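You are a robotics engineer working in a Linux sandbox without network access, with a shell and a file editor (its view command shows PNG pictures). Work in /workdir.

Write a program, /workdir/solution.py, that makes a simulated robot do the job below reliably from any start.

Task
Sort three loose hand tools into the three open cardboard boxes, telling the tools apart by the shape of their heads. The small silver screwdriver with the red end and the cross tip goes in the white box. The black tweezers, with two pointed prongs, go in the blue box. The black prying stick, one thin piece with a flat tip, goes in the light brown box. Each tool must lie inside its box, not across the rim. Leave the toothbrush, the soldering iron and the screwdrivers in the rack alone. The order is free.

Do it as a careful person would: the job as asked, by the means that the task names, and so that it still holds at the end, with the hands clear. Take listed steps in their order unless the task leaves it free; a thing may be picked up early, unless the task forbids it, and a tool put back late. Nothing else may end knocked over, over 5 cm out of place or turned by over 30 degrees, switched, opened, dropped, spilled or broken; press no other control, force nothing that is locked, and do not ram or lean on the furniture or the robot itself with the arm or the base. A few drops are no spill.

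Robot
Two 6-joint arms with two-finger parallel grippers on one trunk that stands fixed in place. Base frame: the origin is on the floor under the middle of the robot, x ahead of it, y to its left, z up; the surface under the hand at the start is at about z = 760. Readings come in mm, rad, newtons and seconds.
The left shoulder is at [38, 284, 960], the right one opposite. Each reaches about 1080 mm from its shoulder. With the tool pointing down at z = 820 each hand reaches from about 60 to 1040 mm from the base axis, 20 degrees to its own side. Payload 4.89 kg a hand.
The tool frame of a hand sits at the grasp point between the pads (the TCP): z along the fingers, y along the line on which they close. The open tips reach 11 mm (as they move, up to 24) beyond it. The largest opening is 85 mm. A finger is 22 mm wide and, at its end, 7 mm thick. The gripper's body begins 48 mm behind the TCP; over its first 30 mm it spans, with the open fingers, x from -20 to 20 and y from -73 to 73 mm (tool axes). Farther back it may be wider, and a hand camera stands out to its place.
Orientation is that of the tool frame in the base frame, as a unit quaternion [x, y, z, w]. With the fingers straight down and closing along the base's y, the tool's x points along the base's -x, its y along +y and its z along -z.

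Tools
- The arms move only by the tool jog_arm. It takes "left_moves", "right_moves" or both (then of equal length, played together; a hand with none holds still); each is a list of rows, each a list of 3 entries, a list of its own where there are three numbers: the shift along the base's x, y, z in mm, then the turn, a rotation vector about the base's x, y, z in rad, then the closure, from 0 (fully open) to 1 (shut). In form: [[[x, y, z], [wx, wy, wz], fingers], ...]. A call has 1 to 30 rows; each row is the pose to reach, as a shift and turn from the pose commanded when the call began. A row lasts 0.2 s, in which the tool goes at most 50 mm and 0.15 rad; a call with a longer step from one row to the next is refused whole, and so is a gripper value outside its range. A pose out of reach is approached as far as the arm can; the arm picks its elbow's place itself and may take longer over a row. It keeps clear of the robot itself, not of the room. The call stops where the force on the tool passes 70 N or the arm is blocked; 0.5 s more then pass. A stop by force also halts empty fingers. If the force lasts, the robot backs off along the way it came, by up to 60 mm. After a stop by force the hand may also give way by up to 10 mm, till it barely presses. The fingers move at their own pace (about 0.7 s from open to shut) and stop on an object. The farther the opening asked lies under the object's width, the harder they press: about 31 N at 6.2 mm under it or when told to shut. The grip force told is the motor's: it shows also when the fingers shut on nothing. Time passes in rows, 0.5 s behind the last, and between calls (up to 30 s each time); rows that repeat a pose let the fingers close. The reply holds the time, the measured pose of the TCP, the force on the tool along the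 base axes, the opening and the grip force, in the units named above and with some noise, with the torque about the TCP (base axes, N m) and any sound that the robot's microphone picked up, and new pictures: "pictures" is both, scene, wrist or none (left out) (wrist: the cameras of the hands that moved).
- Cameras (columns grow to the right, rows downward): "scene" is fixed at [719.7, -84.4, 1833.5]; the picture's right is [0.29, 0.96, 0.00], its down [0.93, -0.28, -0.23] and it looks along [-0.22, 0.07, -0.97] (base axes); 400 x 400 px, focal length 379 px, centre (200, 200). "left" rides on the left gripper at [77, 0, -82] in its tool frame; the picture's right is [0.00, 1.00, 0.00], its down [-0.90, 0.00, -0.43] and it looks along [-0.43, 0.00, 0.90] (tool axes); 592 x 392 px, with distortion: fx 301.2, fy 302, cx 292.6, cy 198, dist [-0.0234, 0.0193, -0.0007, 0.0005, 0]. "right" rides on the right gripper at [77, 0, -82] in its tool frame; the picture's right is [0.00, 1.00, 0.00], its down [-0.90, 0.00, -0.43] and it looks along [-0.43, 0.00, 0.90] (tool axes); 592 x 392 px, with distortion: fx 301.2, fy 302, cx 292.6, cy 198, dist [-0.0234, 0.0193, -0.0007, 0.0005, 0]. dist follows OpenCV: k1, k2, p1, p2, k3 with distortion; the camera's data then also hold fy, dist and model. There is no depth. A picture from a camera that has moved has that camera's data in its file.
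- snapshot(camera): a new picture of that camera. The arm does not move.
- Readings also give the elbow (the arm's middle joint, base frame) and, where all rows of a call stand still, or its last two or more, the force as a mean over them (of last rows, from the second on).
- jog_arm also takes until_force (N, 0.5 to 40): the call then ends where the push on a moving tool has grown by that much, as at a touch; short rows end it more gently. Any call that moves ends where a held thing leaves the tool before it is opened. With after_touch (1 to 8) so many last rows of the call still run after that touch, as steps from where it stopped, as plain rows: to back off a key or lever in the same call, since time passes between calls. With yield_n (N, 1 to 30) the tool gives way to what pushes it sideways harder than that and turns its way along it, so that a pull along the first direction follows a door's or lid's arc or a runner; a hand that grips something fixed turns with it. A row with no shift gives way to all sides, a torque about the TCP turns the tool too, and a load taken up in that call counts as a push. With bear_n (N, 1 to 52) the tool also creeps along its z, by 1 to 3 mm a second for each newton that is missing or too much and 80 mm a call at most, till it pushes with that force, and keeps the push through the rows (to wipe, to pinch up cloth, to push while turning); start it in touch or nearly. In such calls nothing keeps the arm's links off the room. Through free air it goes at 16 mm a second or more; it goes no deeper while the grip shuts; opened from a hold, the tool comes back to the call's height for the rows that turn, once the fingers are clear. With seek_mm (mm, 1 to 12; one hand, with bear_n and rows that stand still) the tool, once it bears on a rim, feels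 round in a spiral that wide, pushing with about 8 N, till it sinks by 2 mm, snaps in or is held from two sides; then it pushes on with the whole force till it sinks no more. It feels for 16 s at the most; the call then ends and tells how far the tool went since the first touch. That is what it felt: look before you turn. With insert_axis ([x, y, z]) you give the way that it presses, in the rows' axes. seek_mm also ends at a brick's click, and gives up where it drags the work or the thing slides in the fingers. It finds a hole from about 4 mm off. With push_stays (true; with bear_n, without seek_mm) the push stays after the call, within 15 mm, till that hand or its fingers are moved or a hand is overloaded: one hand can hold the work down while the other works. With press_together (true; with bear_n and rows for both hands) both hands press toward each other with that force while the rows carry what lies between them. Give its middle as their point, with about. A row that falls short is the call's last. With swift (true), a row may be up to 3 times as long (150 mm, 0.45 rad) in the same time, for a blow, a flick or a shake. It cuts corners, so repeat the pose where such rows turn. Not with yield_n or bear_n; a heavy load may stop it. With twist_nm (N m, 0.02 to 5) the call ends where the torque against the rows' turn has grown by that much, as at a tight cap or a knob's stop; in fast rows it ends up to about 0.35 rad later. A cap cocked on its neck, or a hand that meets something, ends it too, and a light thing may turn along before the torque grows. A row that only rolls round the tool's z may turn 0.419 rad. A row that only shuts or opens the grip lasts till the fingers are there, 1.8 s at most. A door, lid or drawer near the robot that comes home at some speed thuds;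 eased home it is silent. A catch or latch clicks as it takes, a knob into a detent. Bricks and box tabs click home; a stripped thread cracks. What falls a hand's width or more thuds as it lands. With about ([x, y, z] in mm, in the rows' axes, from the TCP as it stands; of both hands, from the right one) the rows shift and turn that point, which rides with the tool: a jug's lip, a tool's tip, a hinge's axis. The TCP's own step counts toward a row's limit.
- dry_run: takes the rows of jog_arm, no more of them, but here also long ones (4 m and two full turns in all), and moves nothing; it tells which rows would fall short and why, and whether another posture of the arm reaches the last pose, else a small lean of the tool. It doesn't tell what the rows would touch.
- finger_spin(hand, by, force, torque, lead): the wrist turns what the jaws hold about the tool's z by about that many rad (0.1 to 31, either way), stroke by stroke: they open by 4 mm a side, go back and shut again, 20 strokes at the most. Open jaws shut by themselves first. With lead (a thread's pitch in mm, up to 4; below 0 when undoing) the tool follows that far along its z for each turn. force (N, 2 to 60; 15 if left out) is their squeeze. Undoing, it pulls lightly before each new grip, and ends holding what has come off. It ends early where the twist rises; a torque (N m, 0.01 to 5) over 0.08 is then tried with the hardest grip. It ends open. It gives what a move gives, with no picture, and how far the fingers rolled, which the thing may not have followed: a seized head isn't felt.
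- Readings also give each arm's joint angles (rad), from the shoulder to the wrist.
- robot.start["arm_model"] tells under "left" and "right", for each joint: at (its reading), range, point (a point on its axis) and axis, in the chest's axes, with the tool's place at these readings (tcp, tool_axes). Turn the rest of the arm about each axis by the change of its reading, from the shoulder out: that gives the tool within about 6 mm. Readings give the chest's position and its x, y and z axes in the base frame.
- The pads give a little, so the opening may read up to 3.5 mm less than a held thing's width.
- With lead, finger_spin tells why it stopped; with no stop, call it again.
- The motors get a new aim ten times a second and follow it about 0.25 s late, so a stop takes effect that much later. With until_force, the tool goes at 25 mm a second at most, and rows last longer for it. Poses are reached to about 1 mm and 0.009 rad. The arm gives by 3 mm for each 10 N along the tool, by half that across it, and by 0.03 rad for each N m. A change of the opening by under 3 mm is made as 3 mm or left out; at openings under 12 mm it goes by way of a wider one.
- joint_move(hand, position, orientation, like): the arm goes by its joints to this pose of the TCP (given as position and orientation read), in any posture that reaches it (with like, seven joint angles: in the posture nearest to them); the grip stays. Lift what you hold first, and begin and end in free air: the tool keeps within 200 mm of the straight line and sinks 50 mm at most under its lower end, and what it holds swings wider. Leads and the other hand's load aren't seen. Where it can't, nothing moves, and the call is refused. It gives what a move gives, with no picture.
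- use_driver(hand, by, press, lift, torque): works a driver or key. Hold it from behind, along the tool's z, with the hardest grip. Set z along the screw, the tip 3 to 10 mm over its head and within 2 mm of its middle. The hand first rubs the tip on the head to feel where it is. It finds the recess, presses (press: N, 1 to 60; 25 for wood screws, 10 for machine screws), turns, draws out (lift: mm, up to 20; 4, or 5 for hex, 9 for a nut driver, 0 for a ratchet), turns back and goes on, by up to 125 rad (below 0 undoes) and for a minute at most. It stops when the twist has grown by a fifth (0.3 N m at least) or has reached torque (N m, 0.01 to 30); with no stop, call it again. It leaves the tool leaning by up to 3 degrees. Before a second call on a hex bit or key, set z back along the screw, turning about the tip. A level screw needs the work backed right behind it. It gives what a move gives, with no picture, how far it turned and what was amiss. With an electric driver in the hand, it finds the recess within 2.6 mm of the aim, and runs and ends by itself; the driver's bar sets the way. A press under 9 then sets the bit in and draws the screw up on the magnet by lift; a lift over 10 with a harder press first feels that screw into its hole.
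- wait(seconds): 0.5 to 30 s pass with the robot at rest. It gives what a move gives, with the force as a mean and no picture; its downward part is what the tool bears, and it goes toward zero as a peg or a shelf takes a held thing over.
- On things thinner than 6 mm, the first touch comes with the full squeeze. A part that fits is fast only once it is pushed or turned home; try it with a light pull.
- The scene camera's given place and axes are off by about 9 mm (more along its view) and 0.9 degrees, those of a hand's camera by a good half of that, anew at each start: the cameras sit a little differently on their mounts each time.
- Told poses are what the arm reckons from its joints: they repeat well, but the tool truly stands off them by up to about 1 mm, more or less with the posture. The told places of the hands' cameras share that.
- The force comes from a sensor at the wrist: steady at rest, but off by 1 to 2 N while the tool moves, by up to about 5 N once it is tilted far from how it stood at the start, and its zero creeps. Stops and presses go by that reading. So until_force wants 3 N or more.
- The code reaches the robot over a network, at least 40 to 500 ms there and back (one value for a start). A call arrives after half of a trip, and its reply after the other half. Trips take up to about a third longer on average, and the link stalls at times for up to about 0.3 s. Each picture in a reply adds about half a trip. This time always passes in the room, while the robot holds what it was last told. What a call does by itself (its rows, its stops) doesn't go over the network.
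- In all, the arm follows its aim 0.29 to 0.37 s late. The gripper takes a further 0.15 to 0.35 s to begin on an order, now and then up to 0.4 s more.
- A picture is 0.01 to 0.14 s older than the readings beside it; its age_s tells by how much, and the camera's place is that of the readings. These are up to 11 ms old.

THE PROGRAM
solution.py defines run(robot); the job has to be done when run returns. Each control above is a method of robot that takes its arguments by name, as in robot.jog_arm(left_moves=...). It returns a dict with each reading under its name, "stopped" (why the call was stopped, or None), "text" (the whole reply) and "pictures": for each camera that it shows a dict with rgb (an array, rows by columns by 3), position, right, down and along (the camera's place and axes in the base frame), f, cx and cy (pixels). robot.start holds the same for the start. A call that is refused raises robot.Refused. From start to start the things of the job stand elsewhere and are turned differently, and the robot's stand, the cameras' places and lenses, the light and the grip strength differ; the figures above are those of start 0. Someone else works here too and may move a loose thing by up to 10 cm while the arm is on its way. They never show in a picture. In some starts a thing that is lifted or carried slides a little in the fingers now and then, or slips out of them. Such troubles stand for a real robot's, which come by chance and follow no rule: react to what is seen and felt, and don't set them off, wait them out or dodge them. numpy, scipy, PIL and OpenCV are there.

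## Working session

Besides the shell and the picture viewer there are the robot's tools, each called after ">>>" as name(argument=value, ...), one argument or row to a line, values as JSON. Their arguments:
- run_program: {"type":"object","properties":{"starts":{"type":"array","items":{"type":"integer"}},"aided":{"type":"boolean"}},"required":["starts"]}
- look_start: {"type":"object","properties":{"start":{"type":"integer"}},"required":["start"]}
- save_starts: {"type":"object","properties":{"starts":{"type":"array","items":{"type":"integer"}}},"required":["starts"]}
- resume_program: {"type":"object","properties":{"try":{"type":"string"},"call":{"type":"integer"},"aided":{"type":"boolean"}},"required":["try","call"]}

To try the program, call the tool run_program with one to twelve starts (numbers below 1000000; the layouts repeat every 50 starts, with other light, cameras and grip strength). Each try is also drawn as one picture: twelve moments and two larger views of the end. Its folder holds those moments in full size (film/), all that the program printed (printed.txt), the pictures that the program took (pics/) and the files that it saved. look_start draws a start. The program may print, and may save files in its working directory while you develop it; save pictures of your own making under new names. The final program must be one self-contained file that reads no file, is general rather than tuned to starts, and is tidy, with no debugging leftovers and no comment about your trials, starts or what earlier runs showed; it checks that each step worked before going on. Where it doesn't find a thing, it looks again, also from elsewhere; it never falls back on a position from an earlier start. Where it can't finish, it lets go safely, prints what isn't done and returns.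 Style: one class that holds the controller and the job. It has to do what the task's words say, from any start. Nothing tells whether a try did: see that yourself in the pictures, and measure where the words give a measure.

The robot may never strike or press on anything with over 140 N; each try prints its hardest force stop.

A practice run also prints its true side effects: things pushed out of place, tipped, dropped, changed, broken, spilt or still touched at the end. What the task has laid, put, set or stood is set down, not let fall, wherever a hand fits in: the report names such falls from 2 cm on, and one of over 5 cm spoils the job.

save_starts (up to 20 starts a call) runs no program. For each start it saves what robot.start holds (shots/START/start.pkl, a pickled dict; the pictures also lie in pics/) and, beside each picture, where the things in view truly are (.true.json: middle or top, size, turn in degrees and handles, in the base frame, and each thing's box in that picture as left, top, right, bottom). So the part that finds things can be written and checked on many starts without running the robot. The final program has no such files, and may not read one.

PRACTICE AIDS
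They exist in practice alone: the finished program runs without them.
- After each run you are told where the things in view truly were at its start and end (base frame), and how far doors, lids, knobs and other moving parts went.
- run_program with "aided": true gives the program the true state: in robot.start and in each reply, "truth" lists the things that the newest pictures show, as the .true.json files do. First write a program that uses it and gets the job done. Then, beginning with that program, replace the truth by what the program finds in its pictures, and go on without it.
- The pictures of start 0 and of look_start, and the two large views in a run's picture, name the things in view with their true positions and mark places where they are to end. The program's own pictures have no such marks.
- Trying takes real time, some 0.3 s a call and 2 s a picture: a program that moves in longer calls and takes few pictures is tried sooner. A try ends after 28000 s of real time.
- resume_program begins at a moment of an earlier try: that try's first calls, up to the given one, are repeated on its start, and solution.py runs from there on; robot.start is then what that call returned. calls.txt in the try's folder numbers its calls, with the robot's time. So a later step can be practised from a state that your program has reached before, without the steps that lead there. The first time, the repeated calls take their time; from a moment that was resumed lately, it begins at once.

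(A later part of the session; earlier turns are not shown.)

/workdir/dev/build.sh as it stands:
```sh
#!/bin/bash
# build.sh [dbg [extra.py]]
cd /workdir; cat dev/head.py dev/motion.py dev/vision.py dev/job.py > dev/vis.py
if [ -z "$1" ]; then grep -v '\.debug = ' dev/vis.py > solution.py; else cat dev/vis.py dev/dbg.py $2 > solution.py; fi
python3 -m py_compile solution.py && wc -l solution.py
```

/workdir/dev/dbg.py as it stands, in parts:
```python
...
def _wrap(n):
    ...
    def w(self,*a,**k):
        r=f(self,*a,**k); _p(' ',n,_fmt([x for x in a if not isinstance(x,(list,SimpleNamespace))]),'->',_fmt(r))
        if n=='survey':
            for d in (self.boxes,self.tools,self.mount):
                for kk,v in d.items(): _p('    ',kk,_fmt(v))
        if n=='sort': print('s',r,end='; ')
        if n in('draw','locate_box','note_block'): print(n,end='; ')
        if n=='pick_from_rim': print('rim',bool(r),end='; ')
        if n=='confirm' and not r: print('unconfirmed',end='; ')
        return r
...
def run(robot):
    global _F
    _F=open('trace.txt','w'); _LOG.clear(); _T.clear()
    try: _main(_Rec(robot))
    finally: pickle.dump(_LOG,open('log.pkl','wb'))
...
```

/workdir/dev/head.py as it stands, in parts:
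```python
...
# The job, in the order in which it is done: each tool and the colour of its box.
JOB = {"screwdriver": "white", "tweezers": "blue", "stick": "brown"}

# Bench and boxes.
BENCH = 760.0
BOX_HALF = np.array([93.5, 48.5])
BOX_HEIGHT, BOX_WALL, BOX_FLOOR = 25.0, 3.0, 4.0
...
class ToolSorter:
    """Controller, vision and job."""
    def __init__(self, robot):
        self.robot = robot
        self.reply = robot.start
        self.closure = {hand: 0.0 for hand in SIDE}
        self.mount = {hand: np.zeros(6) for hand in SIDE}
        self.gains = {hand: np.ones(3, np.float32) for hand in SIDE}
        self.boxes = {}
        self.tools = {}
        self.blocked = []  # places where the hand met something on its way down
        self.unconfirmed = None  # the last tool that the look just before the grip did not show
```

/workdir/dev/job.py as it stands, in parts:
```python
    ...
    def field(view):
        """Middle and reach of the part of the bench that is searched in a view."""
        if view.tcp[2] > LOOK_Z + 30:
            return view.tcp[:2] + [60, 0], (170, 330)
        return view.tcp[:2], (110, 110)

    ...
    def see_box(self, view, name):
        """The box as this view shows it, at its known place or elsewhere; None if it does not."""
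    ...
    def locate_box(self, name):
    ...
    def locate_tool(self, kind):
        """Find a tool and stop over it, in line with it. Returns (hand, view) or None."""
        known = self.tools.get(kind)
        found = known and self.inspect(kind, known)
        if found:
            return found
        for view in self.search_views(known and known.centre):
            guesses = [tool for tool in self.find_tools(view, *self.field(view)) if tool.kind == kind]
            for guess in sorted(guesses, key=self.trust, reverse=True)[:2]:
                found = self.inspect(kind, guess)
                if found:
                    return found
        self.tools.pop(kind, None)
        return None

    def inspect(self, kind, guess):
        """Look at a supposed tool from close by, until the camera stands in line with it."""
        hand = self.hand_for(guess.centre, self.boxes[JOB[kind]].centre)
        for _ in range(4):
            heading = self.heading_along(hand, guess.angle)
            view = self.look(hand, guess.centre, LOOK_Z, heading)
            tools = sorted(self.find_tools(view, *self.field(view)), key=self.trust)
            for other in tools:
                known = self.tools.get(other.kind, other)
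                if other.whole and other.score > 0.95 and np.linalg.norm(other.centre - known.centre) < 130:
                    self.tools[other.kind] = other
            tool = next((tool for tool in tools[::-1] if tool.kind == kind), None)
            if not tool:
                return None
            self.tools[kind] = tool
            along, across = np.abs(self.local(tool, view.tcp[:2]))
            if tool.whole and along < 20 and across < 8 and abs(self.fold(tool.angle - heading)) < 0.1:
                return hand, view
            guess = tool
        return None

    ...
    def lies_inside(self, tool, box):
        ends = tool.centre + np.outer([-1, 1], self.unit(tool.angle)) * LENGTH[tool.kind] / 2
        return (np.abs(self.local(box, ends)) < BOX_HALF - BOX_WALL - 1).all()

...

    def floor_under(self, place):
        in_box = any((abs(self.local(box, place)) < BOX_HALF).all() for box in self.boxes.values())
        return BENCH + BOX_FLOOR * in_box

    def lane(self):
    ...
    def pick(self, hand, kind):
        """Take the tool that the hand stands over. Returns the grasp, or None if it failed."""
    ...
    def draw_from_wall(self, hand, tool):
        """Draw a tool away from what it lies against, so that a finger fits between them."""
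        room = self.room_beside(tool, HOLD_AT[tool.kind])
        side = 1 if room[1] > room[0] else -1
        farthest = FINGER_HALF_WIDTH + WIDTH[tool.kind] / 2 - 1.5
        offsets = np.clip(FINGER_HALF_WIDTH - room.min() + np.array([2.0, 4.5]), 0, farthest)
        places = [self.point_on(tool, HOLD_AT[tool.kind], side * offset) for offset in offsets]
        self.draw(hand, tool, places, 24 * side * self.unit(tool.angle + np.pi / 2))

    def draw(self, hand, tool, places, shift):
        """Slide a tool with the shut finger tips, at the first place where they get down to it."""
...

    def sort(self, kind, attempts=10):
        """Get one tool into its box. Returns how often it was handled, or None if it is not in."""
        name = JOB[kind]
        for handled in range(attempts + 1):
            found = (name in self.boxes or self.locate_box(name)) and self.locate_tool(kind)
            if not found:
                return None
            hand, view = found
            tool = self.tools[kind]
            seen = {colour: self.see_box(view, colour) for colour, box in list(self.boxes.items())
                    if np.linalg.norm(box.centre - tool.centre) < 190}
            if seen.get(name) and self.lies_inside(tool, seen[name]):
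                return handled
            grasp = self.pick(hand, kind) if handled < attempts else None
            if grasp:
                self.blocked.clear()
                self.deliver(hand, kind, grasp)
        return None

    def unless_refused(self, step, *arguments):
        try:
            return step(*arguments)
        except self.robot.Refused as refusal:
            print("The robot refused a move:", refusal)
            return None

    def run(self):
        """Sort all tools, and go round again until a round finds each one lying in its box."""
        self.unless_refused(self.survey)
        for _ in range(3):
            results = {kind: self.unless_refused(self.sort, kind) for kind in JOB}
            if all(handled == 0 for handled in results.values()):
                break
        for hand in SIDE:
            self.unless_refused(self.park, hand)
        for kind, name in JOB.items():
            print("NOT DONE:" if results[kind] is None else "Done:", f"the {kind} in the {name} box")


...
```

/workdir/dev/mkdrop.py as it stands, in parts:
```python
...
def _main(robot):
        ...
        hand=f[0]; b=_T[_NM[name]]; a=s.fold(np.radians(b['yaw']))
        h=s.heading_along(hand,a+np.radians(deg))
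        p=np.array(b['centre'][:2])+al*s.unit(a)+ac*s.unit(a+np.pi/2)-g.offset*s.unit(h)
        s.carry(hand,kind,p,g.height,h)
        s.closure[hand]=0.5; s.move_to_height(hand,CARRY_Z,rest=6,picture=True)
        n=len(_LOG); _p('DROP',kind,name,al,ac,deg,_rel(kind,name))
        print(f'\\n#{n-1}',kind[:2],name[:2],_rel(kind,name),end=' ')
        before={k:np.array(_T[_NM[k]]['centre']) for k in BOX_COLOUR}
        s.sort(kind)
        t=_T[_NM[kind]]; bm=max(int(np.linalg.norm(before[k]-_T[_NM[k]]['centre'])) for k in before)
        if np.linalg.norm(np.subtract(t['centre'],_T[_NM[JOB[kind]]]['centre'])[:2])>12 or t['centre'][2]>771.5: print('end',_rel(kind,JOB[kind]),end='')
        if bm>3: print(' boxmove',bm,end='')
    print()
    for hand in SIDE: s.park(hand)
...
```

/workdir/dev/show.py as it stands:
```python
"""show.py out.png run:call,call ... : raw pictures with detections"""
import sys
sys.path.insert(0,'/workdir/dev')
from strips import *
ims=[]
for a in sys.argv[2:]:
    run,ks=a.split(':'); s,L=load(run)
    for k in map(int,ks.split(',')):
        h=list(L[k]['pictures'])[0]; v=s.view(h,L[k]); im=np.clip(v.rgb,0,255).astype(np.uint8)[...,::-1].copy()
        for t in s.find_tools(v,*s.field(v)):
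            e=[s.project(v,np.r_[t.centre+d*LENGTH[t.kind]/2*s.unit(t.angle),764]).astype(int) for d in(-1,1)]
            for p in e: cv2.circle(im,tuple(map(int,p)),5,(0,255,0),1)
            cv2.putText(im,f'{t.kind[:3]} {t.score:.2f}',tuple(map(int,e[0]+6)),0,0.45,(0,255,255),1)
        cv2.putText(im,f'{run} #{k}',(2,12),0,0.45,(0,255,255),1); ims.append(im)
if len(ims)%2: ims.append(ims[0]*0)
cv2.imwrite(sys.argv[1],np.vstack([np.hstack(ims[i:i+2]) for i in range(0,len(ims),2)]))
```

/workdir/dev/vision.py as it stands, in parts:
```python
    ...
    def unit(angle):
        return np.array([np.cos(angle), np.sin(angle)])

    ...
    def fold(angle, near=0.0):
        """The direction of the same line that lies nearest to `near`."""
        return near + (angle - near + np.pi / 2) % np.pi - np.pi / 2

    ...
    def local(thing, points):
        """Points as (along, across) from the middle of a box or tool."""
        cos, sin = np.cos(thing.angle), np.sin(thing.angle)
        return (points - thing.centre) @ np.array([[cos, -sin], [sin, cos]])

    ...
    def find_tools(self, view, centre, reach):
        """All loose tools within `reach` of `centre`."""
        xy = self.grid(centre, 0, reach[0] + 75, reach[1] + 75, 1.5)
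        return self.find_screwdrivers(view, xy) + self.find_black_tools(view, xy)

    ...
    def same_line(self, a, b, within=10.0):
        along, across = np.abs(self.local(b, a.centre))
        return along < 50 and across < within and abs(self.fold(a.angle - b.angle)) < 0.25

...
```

```bash
cd /workdir && python3 - <<'E'
p='dev/head.py'; s=open(p).read()
s=s.replace('''JOB = {"screwdriver": "white", "tweezers": "blue", "stick": "brown"}
''','''JOB = {"screwdriver": "white", "tweezers": "blue", "stick": "brown"}
LOOKALIKE = {"tweezers": "stick", "stick": "tweezers"}
MAX_ATTEMPTS = 10
''')
s=s.replace('''        self.blocked = []''','''        self.attempts = []  # the tools that the hand has reached for, in order
        self.blocked = []''')
open(p,'w').write(s)

p='dev/job.py'; s=open(p).read()
s=s.replace('''            guesses = [tool for tool in self.find_tools(view, *self.field(view)) if tool.kind == kind]
            for guess in sorted(guesses, key=self.trust, reverse=True)[:2]:
''','''            for guess in [tool for tool in self.tools_in(view, kind) if tool.kind == kind][:2]:
''')
s=s.replace('''            tools = sorted(self.find_tools(view, *self.field(view)), key=self.trust)
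            for other in tools:
''','''            tools = self.tools_in(view, kind)
            for other in reversed(tools):
''')
s=s.replace("next((tool for tool in tools[::-1] if tool.kind == kind), None)","next((tool for tool in tools if tool.kind == kind), None)")
s=s.replace('''    def inspect(self, kind, guess):''','''    def tools_in(self, view, sought):
        """The tools in a view, the most trusted first.

        A black tool that has been handled may lie so that its head does not show. It is then
        known by its place: on the line where it was last seen or, if just let go, near there.
        """
        tools = sorted(self.find_tools(view, *self.field(view)), key=self.trust, reverse=True)
        missing = self.attempts[-1:] == [sought] and all(tool.kind != sought for tool in tools)
        for tool in tools:
            own, other = self.tools.get(tool.kind), self.tools.get(LOOKALIKE.get(tool.kind))
            if not other or other.kind not in self.attempts or tool.forked:
                continue
            near = missing and other.kind == sought and np.linalg.norm(tool.centre - other.centre) < 100
            if (near or self.same_line(tool, other)) and not (own and self.same_line(tool, own)):
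                tool.kind = other.kind
        return tools

    def inspect(self, kind, guess):''')
s=s.replace('''        side = 1 if room[1] > room[0] else -1
''','''        side = 1 if room[1] > room[0] else -1
        box = self.box_under(tool.centre)
        away = box.centre - tool.centre if box else side * self.unit(tool.angle + np.pi / 2)
''')
s=s.replace("self.draw(hand, tool, places, 24 * side * self.unit(tool.angle + np.pi / 2))","self.draw(hand, tool, places, 24 * away / (np.linalg.norm(away) + 1e-6))")
s=s.replace('''    def floor_under(self, place):
        in_box = any((abs(self.local(box, place)) < BOX_HALF).all() for box in self.boxes.values())
        return BENCH + BOX_FLOOR * in_box
''','''    def box_under(self, place):
        return next((box for box in self.boxes.values() if (abs(self.local(box, place)) < BOX_HALF).all()),
                    None)

    def floor_under(self, place):
        return BENCH + BOX_FLOOR if self.box_under(place) else BENCH
''')
a=s.index("    def sort(self, kind"); b=s.index("    def unless_refused")
s=s[:a]+'''    def sort(self, kind):
        """Get one tool into its box. True once it has been seen lying there."""
        name = JOB[kind]
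        while True:
            found = (name in self.boxes or self.locate_box(name)) and self.locate_tool(kind)
            if not found:
                return False
            hand, view = found
            tool = self.tools[kind]
            seen = {colour: self.see_box(view, colour) for colour, box in list(self.boxes.items())
                    if np.linalg.norm(box.centre - tool.centre) < 190}
            if seen.get(name) and self.lies_inside(tool, seen[name]):
                return True
            if self.attempts.count(kind) == MAX_ATTEMPTS:
                return False
            self.attempts.append(kind)
            grasp = self.pick(hand, kind)
            if grasp:
                self.blocked.clear()
                self.deliver(hand, kind, grasp)

'''+s[b:]
s=s.replace('''            results = {kind: self.unless_refused(self.sort, kind) for kind in JOB}
            if all(handled == 0 for handled in results.values()):
''','''            before = len(self.attempts)
            done = {kind: self.unless_refused(self.sort, kind) for kind in JOB}
            if all(done.values()) and len(self.attempts) == before:
''')
s=s.replace('''print("NOT DONE:" if results[kind] is None else "Done:",''','''print("Done:" if done[kind] else "NOT DONE:",''')
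open(p,'w').write(s)
p='dev/dbg.py'; s=open(p).read()
s=s.replace("print('s',r,end='; ')","print('s',r,self.attempts.count(a[0]),end='; ')")
open(p,'w').write(s)
p='dev/mkdrop.py'; s=open(p).read()
s=s.replace("        s.sort(kind)\n","        s.attempts=list(dict.fromkeys(k for k in s.attempts if k!=kind))+[kind]; s.sort(kind)\n")
open(p,'w').write(s)
E
cat > dev/mkbox.py <<'E'
"""practice harness: after each grip, pretend that the box stood elsewhere"""
open('/workdir/dev/extra.py','w').write('''
def _main(robot):
    s=ToolSorter(robot); rng=np.random.default_rng(int(abs(robot.start['left_position'][0])*10))
    real=s.deliver; n={}
    def deliver(hand,kind,grasp):
        name=JOB[kind]; n[kind]=n.get(kind,0)+1
        if n[kind]==1:
            b=s.boxes[name]; d=rng.uniform(50,100)*s.unit(rng.uniform(0,6.28)); t=rng.uniform(-.7,.7)
            s.boxes[name]=SimpleNamespace(centre=b.centre+d,angle=s.fold(b.angle+t),seen=1,score=1)
            print(f'\\\\n#{len(_LOG)}',name,np.round(d),round(t,2),end=' ')
        return real(hand,kind,grasp)
    s.deliver=deliver
    s.run()
''')
E
python3 dev/mkbox.py && dev/build.sh dbg dev/extra.py
```

```text
1047 solution.py
```

>>> run_program(
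  starts=[13,14,15,20],
  aided=true,
)

```text
start 13: the program ran to its end; ended at 210 s after 83 calls; force stops 0; side effects: none; picture: runs/010_start13/film.png
truly, at the start (base frame, mm): cross screwdriver middle [624.0, -292.0, 766.0], turned 90.0 degrees; display box middle [640.0, -150.0, 772.0], turned -180.0 degrees; tweezers middle [696.0, 402.0, 763.0], turned 120.0 degrees; back glass box middle [603.0, -22.0, 772.0], turned 171.0 degrees; nylon spudger middle [655.0, 251.0, 762.0], turned 5.0 degrees; glass guard box middle [652.0, 150.0, 772.0], turned 161.0 degrees; three-wing screwdriver middle [797.0, 222.0, 822.0], turned 90.0 degrees; flat screwdriver middle [797.0, 198.0, 822.0], turned 90.0 degrees; star screwdriver middle [797.0, 174.0, 822.0], turned 90.0 degrees; screwdriver rack middle [795.0, 185.0, 794.0], turned 90.0 degrees; tweezers leg middle [701.0, 402.0, 763.0], turned to -0.0 degrees (shut 0.0, open 5.0); bottle cap middle [860.0, 315.0, 872.0], turned 30.0 degrees; solder reel middle [810.0, -320.0, 774.0], turned 110.0 degrees; bit case lid middle [831.0, -215.0, 780.0], turned to -0.0 degrees (shut 0.0, open 110.0); alcohol refill bottle middle [860.0, 315.0, 817.0], turned 30.0 degrees; bit case middle [830.0, -215.0, 769.0], turned 90.0 degrees
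truly, at the end (base frame, mm): cross screwdriver middle [634.0, -147.0, 770.0], turned 88.0 degrees; display box middle [640.0, -150.0, 772.0], turned 180.0 degrees; tweezers middle [604.0, -23.0, 767.0], turned 171.0 degrees; back glass box middle [603.0, -22.0, 772.0], turned 171.0 degrees; nylon spudger middle [656.0, 151.0, 766.0], turned -17.0 degrees; glass guard box middle [652.0, 150.0, 772.0], turned 161.0 degrees; bottle cap middle [860.0, 315.0, 872.0], turned 30.0 degrees; bottle cap middle [890.0, 395.0, 892.0], turned 30.0 degrees; three-wing screwdriver middle [797.0, 222.0, 822.0], turned 90.0 degrees; soldering iron middle [805.0, 483.0, 798.0], turned 90.0 degrees; flat screwdriver middle [797.0, 198.0, 822.0], turned 90.0 degrees; solder reel middle [810.0, -320.0, 774.0], turned 110.0 degrees; star screwdriver middle [797.0, 174.0, 822.0], turned 90.0 degrees; iron rest middle [805.0, 510.0, 781.0], turned 90.0 degrees; alcohol refill bottle middle [860.0, 315.0, 817.0], turned 30.0 degrees; distilled water bottle middle [890.0, 395.0, 827.0], turned 30.0 degrees
truly, parts that move: tweezers leg turns from 0 (shut) to 5 (open) degrees: -0 at the start, -0 to 5.2 on the way, -0 at the end; bit case lid turns from 0 (shut) to 110 (open) degrees: -0 at the start, -0 to -0 on the way, -0 at the end
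\n#12 white [ 32. -85.] 0.08 locate_box; s True 2; \n#39 blue [-44.  63.] 0.42 locate_box; s True 2; \n#68 brown [51. 46.] -0.62 s True 1; s True 2; s True 2; s True 1; Done: the screwdriver in the white box
Done: the tweezers in the blue box
Done: the stick in the brown box

start 14: the program ran to its end; ended at 339 s after 130 calls; force stops 0; side effects: none; picture: runs/010_start14/film.png
truly, at the start (base frame, mm): cross screwdriver middle [624.0, -342.0, 766.0], turned 90.0 degrees; display box middle [614.0, -224.0, 772.0], turned 172.0 degrees; tweezers middle [683.0, 453.0, 763.0], turned 22.0 degrees; back glass box middle [615.0, -29.0, 772.0], turned 7.0 degrees; nylon spudger middle [735.0, 340.0, 762.0], turned -31.0 degrees; glass guard box middle [577.0, 151.0, 772.0], turned 170.0 degrees; three-wing screwdriver middle [797.0, 172.0, 822.0], turned 90.0 degrees; flat screwdriver middle [797.0, 148.0, 822.0], turned 90.0 degrees; star screwdriver middle [797.0, 124.0, 822.0], turned 90.0 degrees; screwdriver rack middle [795.0, 135.0, 794.0], turned 90.0 degrees; bottle cap middle [860.0, 265.0, 872.0], turned 30.0 degrees; tweezers leg middle [683.0, 447.0, 763.0], turned to -0.0 degrees (shut 0.0, open 5.0); alcohol refill bottle middle [860.0, 265.0, 817.0], turned 30.0 degrees; bottle cap middle [890.0, 345.0, 892.0], turned 30.0 degrees; bit case lid middle [831.0, -265.0, 780.0], turned to -0.0 degrees (shut 0.0, open 110.0); replacement battery middle [835.0, 30.0, 762.0], turned 93.0 degrees
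truly, at the end (base frame, mm): cross screwdriver middle [608.0, -222.0, 770.0], turned 81.0 degrees; display box middle [614.0, -224.0, 772.0], turned 172.0 degrees; tweezers middle [619.0, -29.0, 766.0], turned 7.0 degrees; back glass box middle [615.0, -29.0, 772.0], turned 7.0 degrees; nylon spudger middle [578.0, 146.0, 766.0], turned -8.0 degrees; glass guard box middle [581.0, 148.0, 772.0], turned 171.0 degrees; soldering iron middle [805.0, 433.0, 798.0], turned 90.0 degrees; bottle cap middle [890.0, 345.0, 892.0], turned 30.0 degrees; bottle cap middle [860.0, 265.0, 872.0], turned 30.0 degrees; solder reel middle [810.0, -370.0, 774.0], turned 110.0 degrees; iron rest middle [805.0, 460.0, 781.0], turned 90.0 degrees; three-wing screwdriver middle [797.0, 172.0, 822.0], turned 90.0 degrees; flat screwdriver middle [797.0, 148.0, 822.0], turned 90.0 degrees; distilled water bottle middle [890.0, 345.0, 827.0], turned 30.0 degrees; bit case lid middle [831.0, -265.0, 780.0], turned to -0.0 degrees (shut 0.0, open 110.0); alcohol refill bottle middle [860.0, 265.0, 817.0], turned 30.0 degrees
truly, parts that move: tweezers leg turns from 0 (shut) to 5 (open) degrees: -0 at the start, -0 to -0 on the way, -0 at the end; bit case lid turns from 0 (shut) to 110 (open) degrees: -0 at the start, -0 to -0 on the way, -0 at the end; soldering dial turns from 0 (shut) to 180 (open) degrees: 0 at the start, 0 to 0 on the way, 0 at the end
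\n#12 white [-62.  10.] -0.68 locate_box; s True 2; \n#51 blue [53. 21.] 0.11 locate_box; s True 3; \n#82 brown [-9. 49.] 0.08 slip carry 213.2 [542.7, 202.2, 827.0]
rim False; draw; rim False; draw; rim True; s True 4; s True 2; s True 3; s True 4; Done: the screwdriver in the white box
Done: the tweezers in the blue box
Done: the stick in the brown box

start 15: the program ran to its end; ended at 213 s after 80 calls; force stops 0; side effects: none; picture: runs/010_start15/film.png
truly, at the start (base frame, mm): cross screwdriver middle [574.0, -292.0, 766.0], turned 90.0 degrees; display box middle [590.0, -150.0, 772.0], turned -180.0 degrees; tweezers middle [537.0, 230.0, 763.0], turned 67.0 degrees; back glass box middle [552.0, -24.0, 772.0], turned -176.0 degrees; nylon spudger middle [542.0, 524.0, 762.0], turned -177.0 degrees; glass guard box middle [638.0, 161.0, 772.0], turned 94.0 degrees; bottle cap middle [840.0, 395.0, 892.0], turned 30.0 degrees; bottle cap middle [810.0, 315.0, 872.0], turned 30.0 degrees; soldering iron middle [755.0, 483.0, 798.0], turned 90.0 degrees; three-wing screwdriver middle [747.0, 222.0, 822.0], turned 90.0 degrees; distilled water bottle middle [840.0, 395.0, 827.0], turned 30.0 degrees; alcohol refill bottle middle [810.0, 315.0, 817.0], turned 30.0 degrees; iron rest middle [755.0, 510.0, 781.0], turned 90.0 degrees; flat screwdriver middle [747.0, 198.0, 822.0], turned 90.0 degrees; star screwdriver middle [747.0, 174.0, 822.0], turned 90.0 degrees; tweezers leg middle [540.0, 226.0, 763.0], turned to -0.0 degrees (shut 0.0, open 5.0)
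truly, at the end (base frame, mm): cross screwdriver middle [580.0, -148.0, 770.0], turned -89.0 degrees; display box middle [590.0, -150.0, 772.0], turned 180.0 degrees; tweezers middle [556.0, -24.0, 767.0], turned 2.0 degrees; back glass box middle [552.0, -24.0, 772.0], turned -176.0 degrees; nylon spudger middle [639.0, 158.0, 766.0], turned 93.0 degrees; glass guard box middle [638.0, 161.0, 772.0], turned 94.0 degrees; bottle cap middle [810.0, 315.0, 872.0], turned 30.0 degrees; bottle cap middle [840.0, 395.0, 892.0], turned 30.0 degrees; three-wing screwdriver middle [747.0, 222.0, 822.0], turned 90.0 degrees; soldering iron middle [755.0, 483.0, 798.0], turned 90.0 degrees; flat screwdriver middle [747.0, 198.0, 822.0], turned 90.0 degrees; solder reel middle [760.0, -320.0, 774.0], turned 110.0 degrees; alcohol refill bottle middle [810.0, 315.0, 817.0], turned 30.0 degrees; star screwdriver middle [747.0, 174.0, 822.0], turned 90.0 degrees; distilled water bottle middle [840.0, 395.0, 827.0], turned 30.0 degrees; iron rest middle [755.0, 510.0, 781.0], turned 90.0 degrees
truly, parts that move: tweezers leg turns from 0 (shut) to 5 (open) degrees: -0 at the start, -0 to 5.1 on the way, -0 at the end; bit case lid turns from 0 (shut) to 110 (open) degrees: -0 at the start, -0 to -0 on the way, -0 at the end
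\n#12 white [-52.  20.] -0.34 locate_box; s True 2; \n#41 blue [-23. -53.] 0.26 s True 1; \n#55 brown [-39.  36.] 0.5 locate_box; s True 2; s True 2; s True 1; s True 2; Done: the screwdriver in the white box
Done: the tweezers in the blue box
Done: the stick in the brown box

start 20: the program ran to its end; ended at 218 s after 73 calls; force stops 0; side effects: none; picture: runs/010_start20/film.png
truly, at the start (base frame, mm): cross screwdriver middle [674.0, -342.0, 766.0], turned 90.0 degrees; display box middle [632.0, -214.0, 772.0], turned 102.0 degrees; tweezers middle [604.0, 274.0, 763.0], turned 75.0 degrees; back glass box middle [690.0, -50.0, 772.0], turned -180.0 degrees; nylon spudger middle [747.0, 288.0, 762.0], turned 70.0 degrees; glass guard box middle [627.0, 99.0, 772.0], turned 164.0 degrees; tweezers leg middle [607.0, 271.0, 763.0], turned to -0.0 degrees (shut 0.0, open 5.0); three-wing screwdriver middle [847.0, 172.0, 822.0], turned 90.0 degrees; flat screwdriver middle [847.0, 148.0, 822.0], turned 90.0 degrees; star screwdriver middle [847.0, 124.0, 822.0], turned 90.0 degrees; screwdriver rack middle [845.0, 135.0, 794.0], turned 90.0 degrees; bottle cap middle [910.0, 265.0, 872.0], turned 30.0 degrees; alcohol refill bottle middle [910.0, 265.0, 817.0], turned 30.0 degrees
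truly, at the end (base frame, mm): cross screwdriver middle [705.0, -216.0, 770.0], turned 12.0 degrees; display box middle [706.0, -223.0, 772.0], turned 101.0 degrees; tweezers middle [696.0, -52.0, 767.0], turned -3.0 degrees; back glass box middle [690.0, -50.0, 772.0], turned -180.0 degrees; nylon spudger middle [630.0, 98.0, 766.0], turned -15.0 degrees; glass guard box middle [627.0, 99.0, 772.0], turned 164.0 degrees; soldering iron middle [855.0, 433.0, 798.0], turned 90.0 degrees; bottle cap middle [910.0, 265.0, 872.0], turned 30.0 degrees; solder reel middle [860.0, -370.0, 774.0], turned 110.0 degrees; iron rest middle [855.0, 460.0, 781.0], turned 90.0 degrees; three-wing screwdriver middle [847.0, 172.0, 822.0], turned 90.0 degrees
truly, parts that move: tweezers leg turns from 0 (shut) to 5 (open) degrees: -0 at the start, -0 to 5.1 on the way, -0 at the end; bit case lid turns from 0 (shut) to 110 (open) degrees: -0 at the start, -0 to -0 on the way, -0 at the end; bottle side slides from 0 (shut) to 5 (open) mm: -0 at the start, -0 to -0 on the way, -0 at the end
note_block; rim False; draw; \n#29 white [ -6. -72.] 0.69 s True 3; \n#45 blue [ 36. -67.] 0.56 s True 1; \n#60 brown [-22.  58.] 0.51 s True 1; s True 3; s True 1; s True 1; Done: the screwdriver in the white box
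Done: the tweezers in the blue box
Done: the stick in the brown box
```

```bash
cd /workdir && cat dev/tr.sh; dev/tr.sh runs/010_start20 4 32 200
```

```text
#!/bin/bash
# tr.sh dir from to : compact trace
awk -v a=$2 -v b=$3 '/^  #/{n=substr($1,2)+0} n>=a&&n<=b' $1/trace.txt | sed -e 's/ debug=\[[^]]*\]//g' -e 's/the force on the tool changed by as mu.*/TOUCH/' -e 's/kind=//g' -e 's/ whole=True//g' | cut -c1-${4:-200}
  #4 park left 17.6 [559.6, 399.8, 1080.3] w 85.0  
  #5 inspect right 20.4 [674.8, -343.1, 935.0] w 85.0 pic 
       truth cross screwdriver [674.0, -342.0, 766.0] 90.0 91 [758.0, 775.0]
  find_tools [[674.8,-343.1],[110,110]] -> [<screwdriver centre=[674.8,-343.2] angle=3.19 score=1.19>]
  see_box [white] -> <centre=[631.8,-213.9] angle=-1.36 seen=0.96 score=0.96>
  plan_grasp [] -> <place=[688.8,-342.6] along=-14.0 spare=24.2 opening=28.5 merit=10.9>
  #6 pick right 26.7 [675.3, -343.3, 831.7] w 30.1 pic 
       truth cross screwdriver [674.0, -342.0, 766.0] 90.0 91 [758.0, 775.0]
  find_tools [[674.8,-343.2],[15,15]] -> [<screwdriver centre=[676.3,-342.8] angle=3.19 score=1.27>]
  confirm [] -> True
  plan_grasp [] -> <place=[688.8,-342.3] along=-14.0 spare=23.9 opening=28.5 merit=10.9>
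  #7 pick right 29.1 [688.7, -342.6, 826.7] w 30.1  
  #8 pick right 31.4 [688.9, -342.5, 808.2] w 29.7  right hand): TOUCH
  note_block [[688.8,-342.3]] -> None
  pick [right,screwdriver] -> None
  #9 rise right 33.8 [688.3, -342.2, 935.1] w 27.6  
  #10 inspect right 36.0 [675.1, -342.9, 934.2] w 84.7 pic 
       truth cross screwdriver [674.0, -342.0, 766.0] 90.0 91 [758.0, 775.0]
  find_tools [[675.1,-342.9],[110,110]] -> [<screwdriver centre=[674.9,-342.9] angle=3.19 score=1.16>]
  see_box [white] -> <centre=[706.3,-224.1] angle=-1.38 seen=0.99 score=0.99>
  plan_grasp [] -> <place=[669.1,-346.4] along=6.00 spare=-0.44 opening=22.0 merit=-2.34>
  #11 pick_from_rim right 43.3 [678.9, -342.7, 811.1] w 28.7  
  #12 set_fingers right 45.5 [678.8, -342.7, 811.2] w 0.0  
  #13 set_fingers right 47.6 [678.7, -342.6, 811.2] w 28.7  
  pick_from_rim [right] -> None
  #14 rise right 49.8 [678.0, -342.7, 934.9] w 28.7  
  #15 draw right 53.4 [688.6, -342.3, 934.6] w 0.0  
  #16 draw right 54.8 [688.5, -342.7, 934.7] w 0.0  
  #17 draw right 61.7 [687.5, -342.2, 804.2] w 0.0  
  #18 draw right 63.4 [687.6, -342.1, 796.1] w 0.0  right hand): TOUCH
  #19 draw right 66.3 [689.1, -366.4, 796.1] w 0.0  
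  draw [right,[1.05,-24.0]] -> None
  pick [right,screwdriver] -> None
  #20 rise right 68.7 [689.3, -366.7, 934.5] w 0.0  
  #21 inspect right 73.1 [675.5, -342.8, 934.6] w 85.0 pic 
       truth cross screwdriver [675.0, -354.0, 766.0] 92.0 91 [757.0, 776.0]
  find_tools [[675.5,-342.8],[110,110]] -> [<screwdriver centre=[676.0,-355.0] angle=3.18 score=1.10>]
  #22 inspect right 75.2 [675.5, -354.6, 935.2] w 85.0 pic 
       truth cross screwdriver [675.0, -354.0, 766.0] 92.0 91 [757.0, 776.0]
  find_tools [[675.5,-354.6],[110,110]] -> [<screwdriver centre=[676.0,-354.9] angle=3.18 score=1.09>]
  see_box [white] -> <centre=[706.4,-223.8] angle=-1.38 seen=0.99 score=0.99>
  plan_grasp [] -> <place=[670.0,-355.6] along=6.00 spare=12.0 opening=27.7 merit=9.1>
  #23 pick right 81.5 [669.6, -356.3, 832.4] w 30.1 pic 
       truth cross screwdriver [675.0, -354.0, 766.0] 92.0 91 [757.0, 776.0]
  find_tools [[676.0,-354.9],[15,15]] -> [<screwdriver centre=[678.0,-354.6] angle=3.18 score=1.26>]
  confirm [] -> True
  plan_grasp [] -> <place=[670.0,-355.4] along=6.00 spare=11.7 opening=27.5 merit=9.1>
  #24 pick right 83.5 [670.5, -355.2, 827.1] w 27.3  
  #25 pick right 86.9 [670.2, -355.2, 783.6] w 27.3  (right hand): TOUCH
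  #26 pick right 88.3 [669.8, -355.3, 784.7] w 27.3  
  #27 set_fingers right 90.5 [669.9, -355.2, 784.7] w 12.2  
  #28 grip right 92.5 [669.8, -355.1, 826.8] w 12.2  
  pick [right,screwdriver] -> <place=[670.0,-355.4] along=6.00 spare=11.7 opening=27.5 merit=9.1 heading=0.03 offset=6.00 height=827.0>
  #29 carry right 95.0 [681.5, -280.2, 827.5] w 12.2 pic 
       truth cross screwdriver [686.0, -283.0, 809.0] 51.0 91 [799.0, 819.0]
  see_box [white] -> <centre=[709.1,-234.5] angle=-1.36 seen=0.69 score=0.62>
  #30 carry right 97.4 [689.2, -209.7, 826.4] w 12.2  
  #31 carry right 99.0 [704.4, -209.8, 826.6] w 12.2 pic 
       truth cross screwdriver [705.0, -215.0, 808.0] 12.0 90 [799.0, 818.0]
  see_box [white] -> <centre=[706.1,-223.5] angle=-1.38 seen=0.56 score=0.50>
  held_offset [-1.36,screwdriver] -> 13.5
  #32 carry right 100.7 [703.4, -210.5, 827.4] w 12.2 pic 
       truth cross screwdriver [704.0, -216.0, 809.0] 12.0 91 [799.0, 819.0]
```

View /workdir/runs/010_start20/film.png

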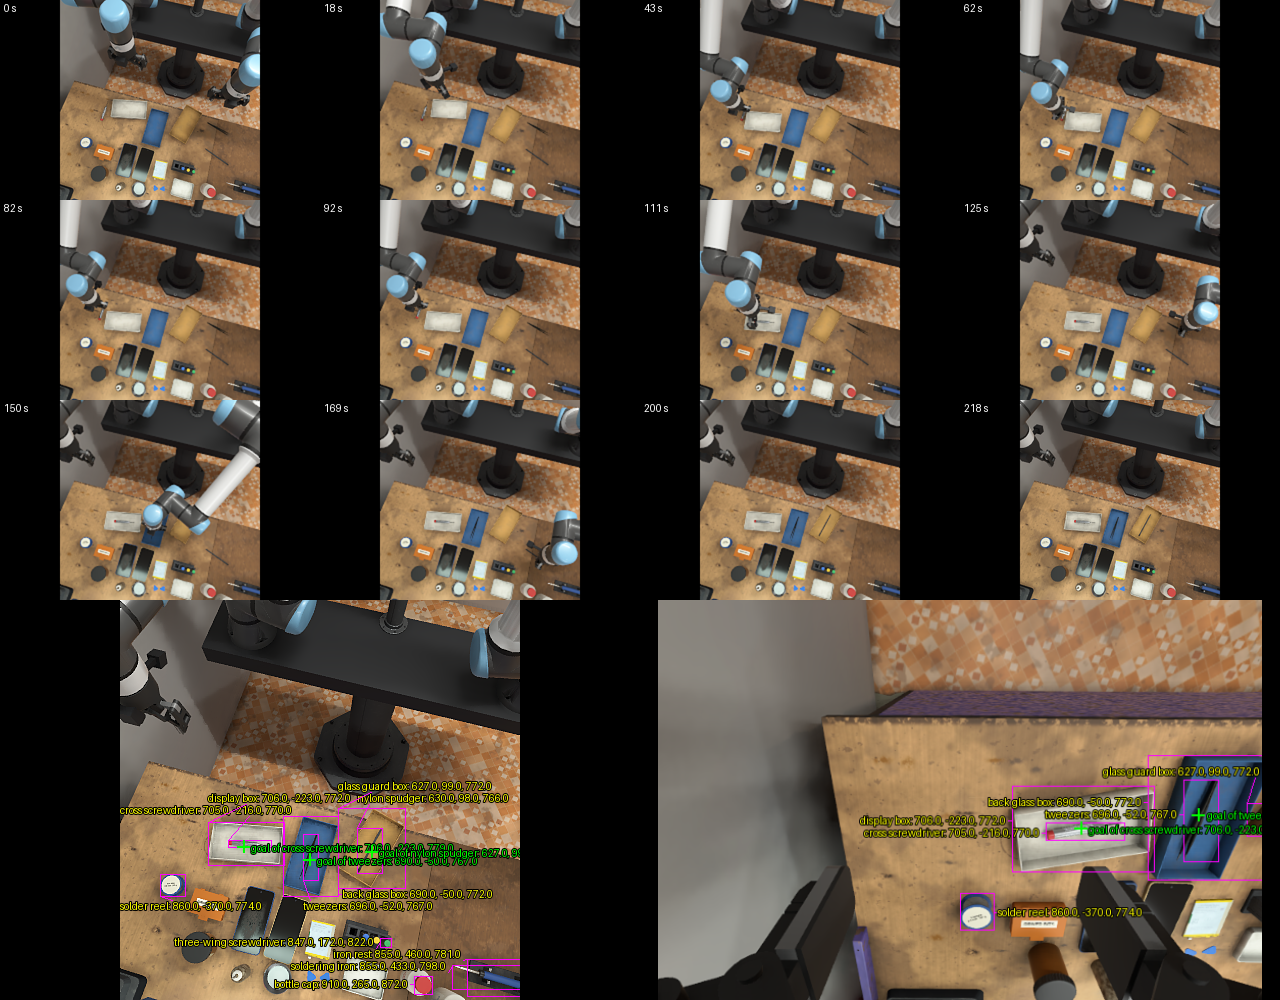

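```bash
cd /workdir && dev/tr.sh runs/010_start14 82 116 170 | grep -v "set_fingers\|rise"
```

```text
  #82 carry left 210.7 [613.8, 340.8, 827.6] w 6.0  
  #83 carry left 213.2 [542.7, 202.2, 827.0] w 0.0 pic left hand): the held thing left the tool; the comman
       truth nylon spudger [541.0, 190.0, 777.0] -7.0 168 [761.0, 794.0]
  #85 inspect left 217.1 [561.5, 237.9, 934.2] w 85.2 pic 
       truth nylon spudger [541.0, 190.0, 777.0] -7.0 168 [761.0, 794.0]
  find_tools [[561.5,237.9],[110,110]] -> [<centre=[543.9,187.9] angle=3.08 score=1.39 forked=False stick>]
  #86 inspect left 219.1 [543.5, 188.4, 934.9] w 85.2 pic 
       truth nylon spudger [541.0, 190.0, 777.0] -7.0 168 [761.0, 794.0]
  find_tools [[543.5,188.4],[110,110]] -> [<centre=[582.3,17.8] angle=0.12 score=1.44 whole=False forked=False stick>,<centre=[555.8,190.4] angle=3.05 score=0.95 forked=F
  see_box [brown] -> <centre=[578.6,151.4] angle=-0.17 seen=1.00 score=0.92>
  plan_grasp [] -> <place=[555.5,187.2] along=0.00 spare=-5.18 opening=15.5 merit=-5.18>
  #87 pick_from_rim left 226.0 [597.0, 185.5, 816.9] w 21.6  
  #88 pick_from_rim left 227.3 [599.5, 186.6, 810.1] w 21.6  
  pick_from_rim [left] -> None
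  #92 draw left 236.3 [555.4, 187.4, 935.2] w 0.0  
  #93 draw left 237.4 [555.6, 187.0, 934.9] w 0.0  
  #94 draw left 244.1 [555.8, 186.9, 803.8] w 0.0  
  #95 draw left 245.2 [555.3, 186.8, 801.8] w 0.0  left hand): TOUCH
  #96 draw left 247.7 [567.4, 167.4, 797.9] w 0.0  
  draw [left,[12.1,-20.7]] -> None
  pick [left,stick] -> None
  #98 inspect left 253.9 [556.1, 190.6, 935.2] w 85.2 pic 
       truth nylon spudger [542.0, 189.0, 777.0] -7.0 168 [761.0, 794.0]
  find_tools [[556.1,190.6],[110,110]] -> [<centre=[583.8,17.9] angle=0.12 score=1.44 whole=False forked=False stick>,<centre=[550.1,188.7] angle=3.04 score=0.97 forked=F
  see_box [brown] -> <centre=[578.2,150.4] angle=-0.16 seen=1.00 score=0.93>
  plan_grasp [] -> <place=[549.8,185.4] along=0.00 spare=-3.53 opening=15.5 merit=-3.53>
  #99 pick_from_rim left 260.8 [593.1, 183.5, 810.9] w 21.6  
  #100 pick_from_rim left 261.7 [594.7, 184.3, 809.6] w 22.0  
  pick_from_rim [left] -> None
  #104 draw left 270.9 [550.1, 187.8, 934.8] w 0.0  
  #105 draw left 272.0 [549.7, 186.5, 934.8] w 0.0  
  #106 draw left 278.7 [550.5, 187.2, 804.3] w 0.0  
  #107 draw left 279.8 [550.0, 187.3, 802.9] w 0.0  left hand): TOUCH
  #108 draw left 282.5 [564.2, 167.5, 799.4] w 0.0  
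  draw [left,[14.2,-19.4]] -> None
  pick [left,stick] -> None
  #110 inspect left 288.7 [550.2, 189.1, 935.2] w 85.2 pic 
       truth nylon spudger [542.0, 188.0, 777.0] -7.0 168 [761.0, 794.0]
  find_tools [[550.2,189.1],[110,110]] -> [<centre=[580.0,17.7] angle=0.11 score=1.43 whole=False forked=False stick>]
  #111 inspect left 291.0 [579.6, 17.3, 935.2] w 85.2 pic 
       truth tweezers [619.0, -29.0, 766.0] 7.0 90 [761.0, 772.0]
  find_tools [[579.6,17.3],[110,110]] -> [<centre=[625.9,-28.8] angle=0.12 score=0.87 forked=False tweezers>,<centre=[542.2,198.4] angle=2.88 score=1.20 forked=False stic
  #112 inspect left 293.6 [542.2, 198.2, 934.3] w 85.2 pic 
       truth nylon spudger [542.0, 188.0, 777.0] -7.0 168 [761.0, 794.0]
  find_tools [[542.2,198.2],[110,110]] -> [<centre=[547.3,186.7] angle=3.06 score=1.13 forked=False stick>]
  #113 inspect left 295.5 [547.3, 187.1, 935.5] w 85.2 pic 
       truth nylon spudger [542.0, 188.0, 777.0] -7.0 168 [761.0, 794.0]
  find_tools [[547.3,187.1],[110,110]] -> [<centre=[580.4,17.7] angle=0.11 score=1.45 whole=False forked=False stick>]
  #114 search_views left 297.8 [525.1, 188.6, 1079.5] w 85.2 pic 
       truth nylon spudger [542.0, 188.0, 777.0] -7.0 168 [761.0, 794.0]
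  find_tools [[585.1,188.6],[170,330]] -> [<centre=[610.9,-31.6] angle=3.24 score=0.80 forked=False tweezers>,<centre=[551.1,187.8] angle=3.04 score=0.99 forked=False sti
  #115 inspect left 300.3 [551.5, 187.6, 935.6] w 85.2 pic 
       truth nylon spudger [542.0, 188.0, 777.0] -7.0 168 [761.0, 794.0]
  find_tools [[551.5,187.6],[110,110]] -> [<centre=[579.7,17.5] angle=0.11 score=1.46 whole=False forked=False stick>,<centre=[547.0,188.0] angle=3.04 score=0.93 forked=F
  see_box [brown] -> <centre=[578.5,149.4] angle=-0.17 seen=1.00 score=0.93>
  plan_grasp [] -> <place=[546.7,184.7] along=0.00 spare=-3.32 opening=15.5 merit=-3.32>
  #116 pick_from_rim left 307.3 [503.8, 191.9, 812.6] w 21.6  
```

```bash
cd /workdir && dev/tr.sh runs/010_start14 46 76 170 | grep -v "set_fingers\|rise"
```

```text
  #46 pick left 120.5 [625.5, 461.0, 827.2] w 24.8  
  #47 pick left 123.6 [626.0, 461.0, 784.1] w 24.8  (left hand): TOUCH
  #48 pick left 124.7 [625.8, 460.8, 785.0] w 24.8  
  #50 grip left 128.3 [625.6, 460.7, 827.2] w 6.8  
  pick [left,tweezers] -> <place=[625.6,460.9] along=0.00 spare=43.5 opening=25.0 merit=11.0 heading=-0.13 offset=-0.00 height=827.0>
  #51 carry left 129.4 [613.8, 461.0, 826.8] w 6.8  
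  #52 carry left 134.3 [612.5, -14.9, 826.4] w 6.8  
  #53 carry left 135.8 [643.0, -13.6, 827.4] w 6.8 pic 
       truth tweezers [640.0, -15.0, 805.0] 13.0 90 [798.0, 811.0]
  see_box [blue] -> None
  #54 carry left 137.2 [613.3, -14.1, 827.2] w 6.8  
  #55 carry left 141.9 [612.7, 461.0, 826.7] w 6.8  
  #56 carry left 143.2 [626.0, 461.0, 826.7] w 6.8 pic 
       truth tweezers [623.0, 461.0, 804.0] -7.0 90 [798.0, 811.0]
  #57 let_go left 146.3 [626.5, 461.4, 785.3] w 6.8  (left hand): TOUCH
  #60 search_views left 154.4 [641.7, -8.3, 1080.5] w 85.2 pic 
  locate_box [blue] -> True
  #61 inspect left 158.2 [626.5, 461.1, 934.8] w 85.2 pic 
       truth tweezers [624.0, 461.0, 762.0] -7.0 90 [757.0, 768.0]
  find_tools [[626.5,461.1],[110,110]] -> [<centre=[625.8,461.6] angle=6.16 score=0.56 forked=False tweezers>]
  plan_grasp [] -> <place=[625.8,461.6] along=0.00 spare=43.5 opening=25.0 merit=11.0>
  #62 pick left 164.1 [625.3, 461.4, 831.8] w 29.6 pic 
       truth tweezers [624.0, 461.0, 762.0] -7.0 90 [757.0, 768.0]
  find_tools [[625.8,461.6],[15,15]] -> [<centre=[626.2,461.1] angle=6.16 score=0.60 forked=False tweezers>]
  confirm [] -> True
  plan_grasp [] -> <place=[625.8,461.2] along=0.00 spare=43.5 opening=25.0 merit=11.0>
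  #63 pick left 165.7 [626.2, 461.2, 827.2] w 24.4  
  #64 pick left 168.8 [626.1, 461.7, 784.1] w 24.4  (left hand): TOUCH
  #65 pick left 169.9 [626.1, 461.8, 784.3] w 24.4  
  #67 grip left 173.5 [625.7, 461.3, 827.4] w 6.8  
  pick [left,tweezers] -> <place=[625.8,461.2] along=0.00 spare=43.5 opening=25.0 merit=11.0 heading=-0.13 offset=-0.00 height=827.0>
  #68 carry left 174.6 [613.8, 461.8, 827.1] w 6.8  
  #69 carry left 179.7 [590.0, -32.9, 826.7] w 6.8 pic 
       truth tweezers [587.0, -34.0, 804.0] 7.0 90 [798.0, 811.0]
  see_box [blue] -> <centre=[615.5,-29.0] angle=0.12 seen=1.00 score=1.00>
  held_offset [0.12,tweezers] -> -6.50
  #70 carry left 181.2 [622.2, -28.0, 826.8] w 6.8 pic 
       truth tweezers [619.0, -29.0, 805.0] 7.0 90 [798.0, 811.0]
  #71 deliver left 184.1 [622.3, -27.9, 788.7] w 6.8 pic (left hand): TOUCH
       truth tweezers [619.0, -29.0, 766.0] 7.0 90 [761.0, 772.0]
  over_box [blue] -> True
  #74 inspect left 190.0 [615.1, -29.2, 935.5] w 85.2 pic 
       truth tweezers [619.0, -29.0, 766.0] 7.0 90 [761.0, 772.0]
  find_tools [[615.1,-29.2],[110,110]] -> [<centre=[623.3,-28.7] angle=0.13 score=0.89 forked=False tweezers>]
  see_box [blue] -> <centre=[615.0,-29.0] angle=0.12 seen=1.00 score=0.98>
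  see_box [brown] -> <centre=[576.8,150.6] angle=-0.17 seen=0.89 score=0.86>
  sort [tweezers] -> True
  #75 inspect left 193.4 [735.5, 342.8, 934.6] w 85.2 pic 
       truth nylon spudger [735.0, 340.0, 762.0] -31.0 0 [760.0, 765.0]
  find_tools [[735.5,342.8],[110,110]] -> [<centre=[735.4,341.2] angle=2.60 score=1.17 forked=False stick>]
  plan_grasp [] -> <place=[735.4,341.2] along=0.00 spare=45.0 opening=22.0 merit=11.0>
  #76 pick left 199.4 [735.0, 340.5, 832.4] w 30.0 pic 
       truth nylon spudger [735.0, 340.0, 762.0] -31.0 0 [760.0, 765.0]
  find_tools [[735.4,341.2],[15,15]] -> [<centre=[733.9,341.7] angle=2.60 score=1.08 forked=False stick>]
  confirm [] -> True
  plan_grasp [] -> <place=[735.2,341.0] along=0.00 spare=45.0 opening=22.0 merit=11.0>
```

```bash
cd /workdir && dev/tr.sh runs/010_start14 36 46 170 | grep -v "set_fingers\|rise"; grep -A3 "#110 " runs/010_start14/trace.txt | cut -c1-400; python3 dev/show.py /tmp/s.png 010_start14:110,53,86,113
```

```text
  #36 pick left 97.2 [683.1, 451.0, 831.9] w 29.6 pic 
       truth tweezers [683.0, 453.0, 763.0] 22.0 0 [760.0, 767.0]
  find_tools [[682.9,451.3],[15,15]] -> [<centre=[683.5,451.2] angle=0.39 score=1.24 forked=True tweezers>]
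  confirm [] -> True
  plan_grasp [] -> <place=[683.1,451.0] along=0.00 spare=43.5 opening=25.0 merit=11.0>
  #37 pick left 98.8 [683.2, 451.2, 826.9] w 24.4  
  #38 pick left 101.8 [683.2, 450.7, 786.0] w 24.4  (left hand): TOUCH
  #39 pick left 102.9 [683.0, 450.9, 787.1] w 24.8  
  pick [left,tweezers] -> None
  #43 inspect left 110.7 [683.2, 450.8, 935.0] w 85.2 pic 
       truth tweezers [624.0, 461.0, 762.0] -7.0 90 [757.0, 768.0]
  find_tools [[683.2,450.8],[110,110]] -> [<centre=[734.8,342.1] angle=2.60 score=1.22 forked=False stick>,<centre=[627.3,460.8] angle=6.17 score=0.57 forked=False tweeze
  #44 inspect left 113.0 [627.4, 460.8, 935.2] w 85.2 pic 
       truth tweezers [624.0, 461.0, 762.0] -7.0 90 [757.0, 768.0]
  find_tools [[627.4,460.8],[110,110]] -> [<centre=[625.7,461.0] angle=6.16 score=0.56 forked=False tweezers>]
  plan_grasp [] -> <place=[625.7,461.0] along=0.00 spare=43.5 opening=25.0 merit=11.0>
  #45 pick left 118.9 [625.7, 461.2, 832.1] w 30.0 pic 
       truth tweezers [624.0, 461.0, 762.0] -7.0 90 [757.0, 768.0]
  find_tools [[625.7,461.0],[15,15]] -> [<centre=[626.4,460.8] angle=6.16 score=0.59 forked=False tweezers>]
  confirm [] -> True
  plan_grasp [] -> <place=[625.6,460.9] along=0.00 spare=43.5 opening=25.0 merit=11.0>
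  #46 pick left 120.5 [625.5, 461.0, 827.2] w 24.8  
  #110 inspect left 288.7 [550.2, 189.1, 935.2] w 85.2 pic 
       truth nylon spudger [542.0, 188.0, 777.0] -7.0 168 [761.0, 794.0]
  find_tools [[550.2,189.1],[110,110]] -> [<centre=[580.0,17.7] angle=0.11 score=1.43 whole=False debug=[124.5,-0.80,0.94,0.03,5.28,4.53,0.52] forked=False kind=stick>]
  #111 inspect left 291.0 [579.6, 17.3, 935.2] w 85.2 pic 
```

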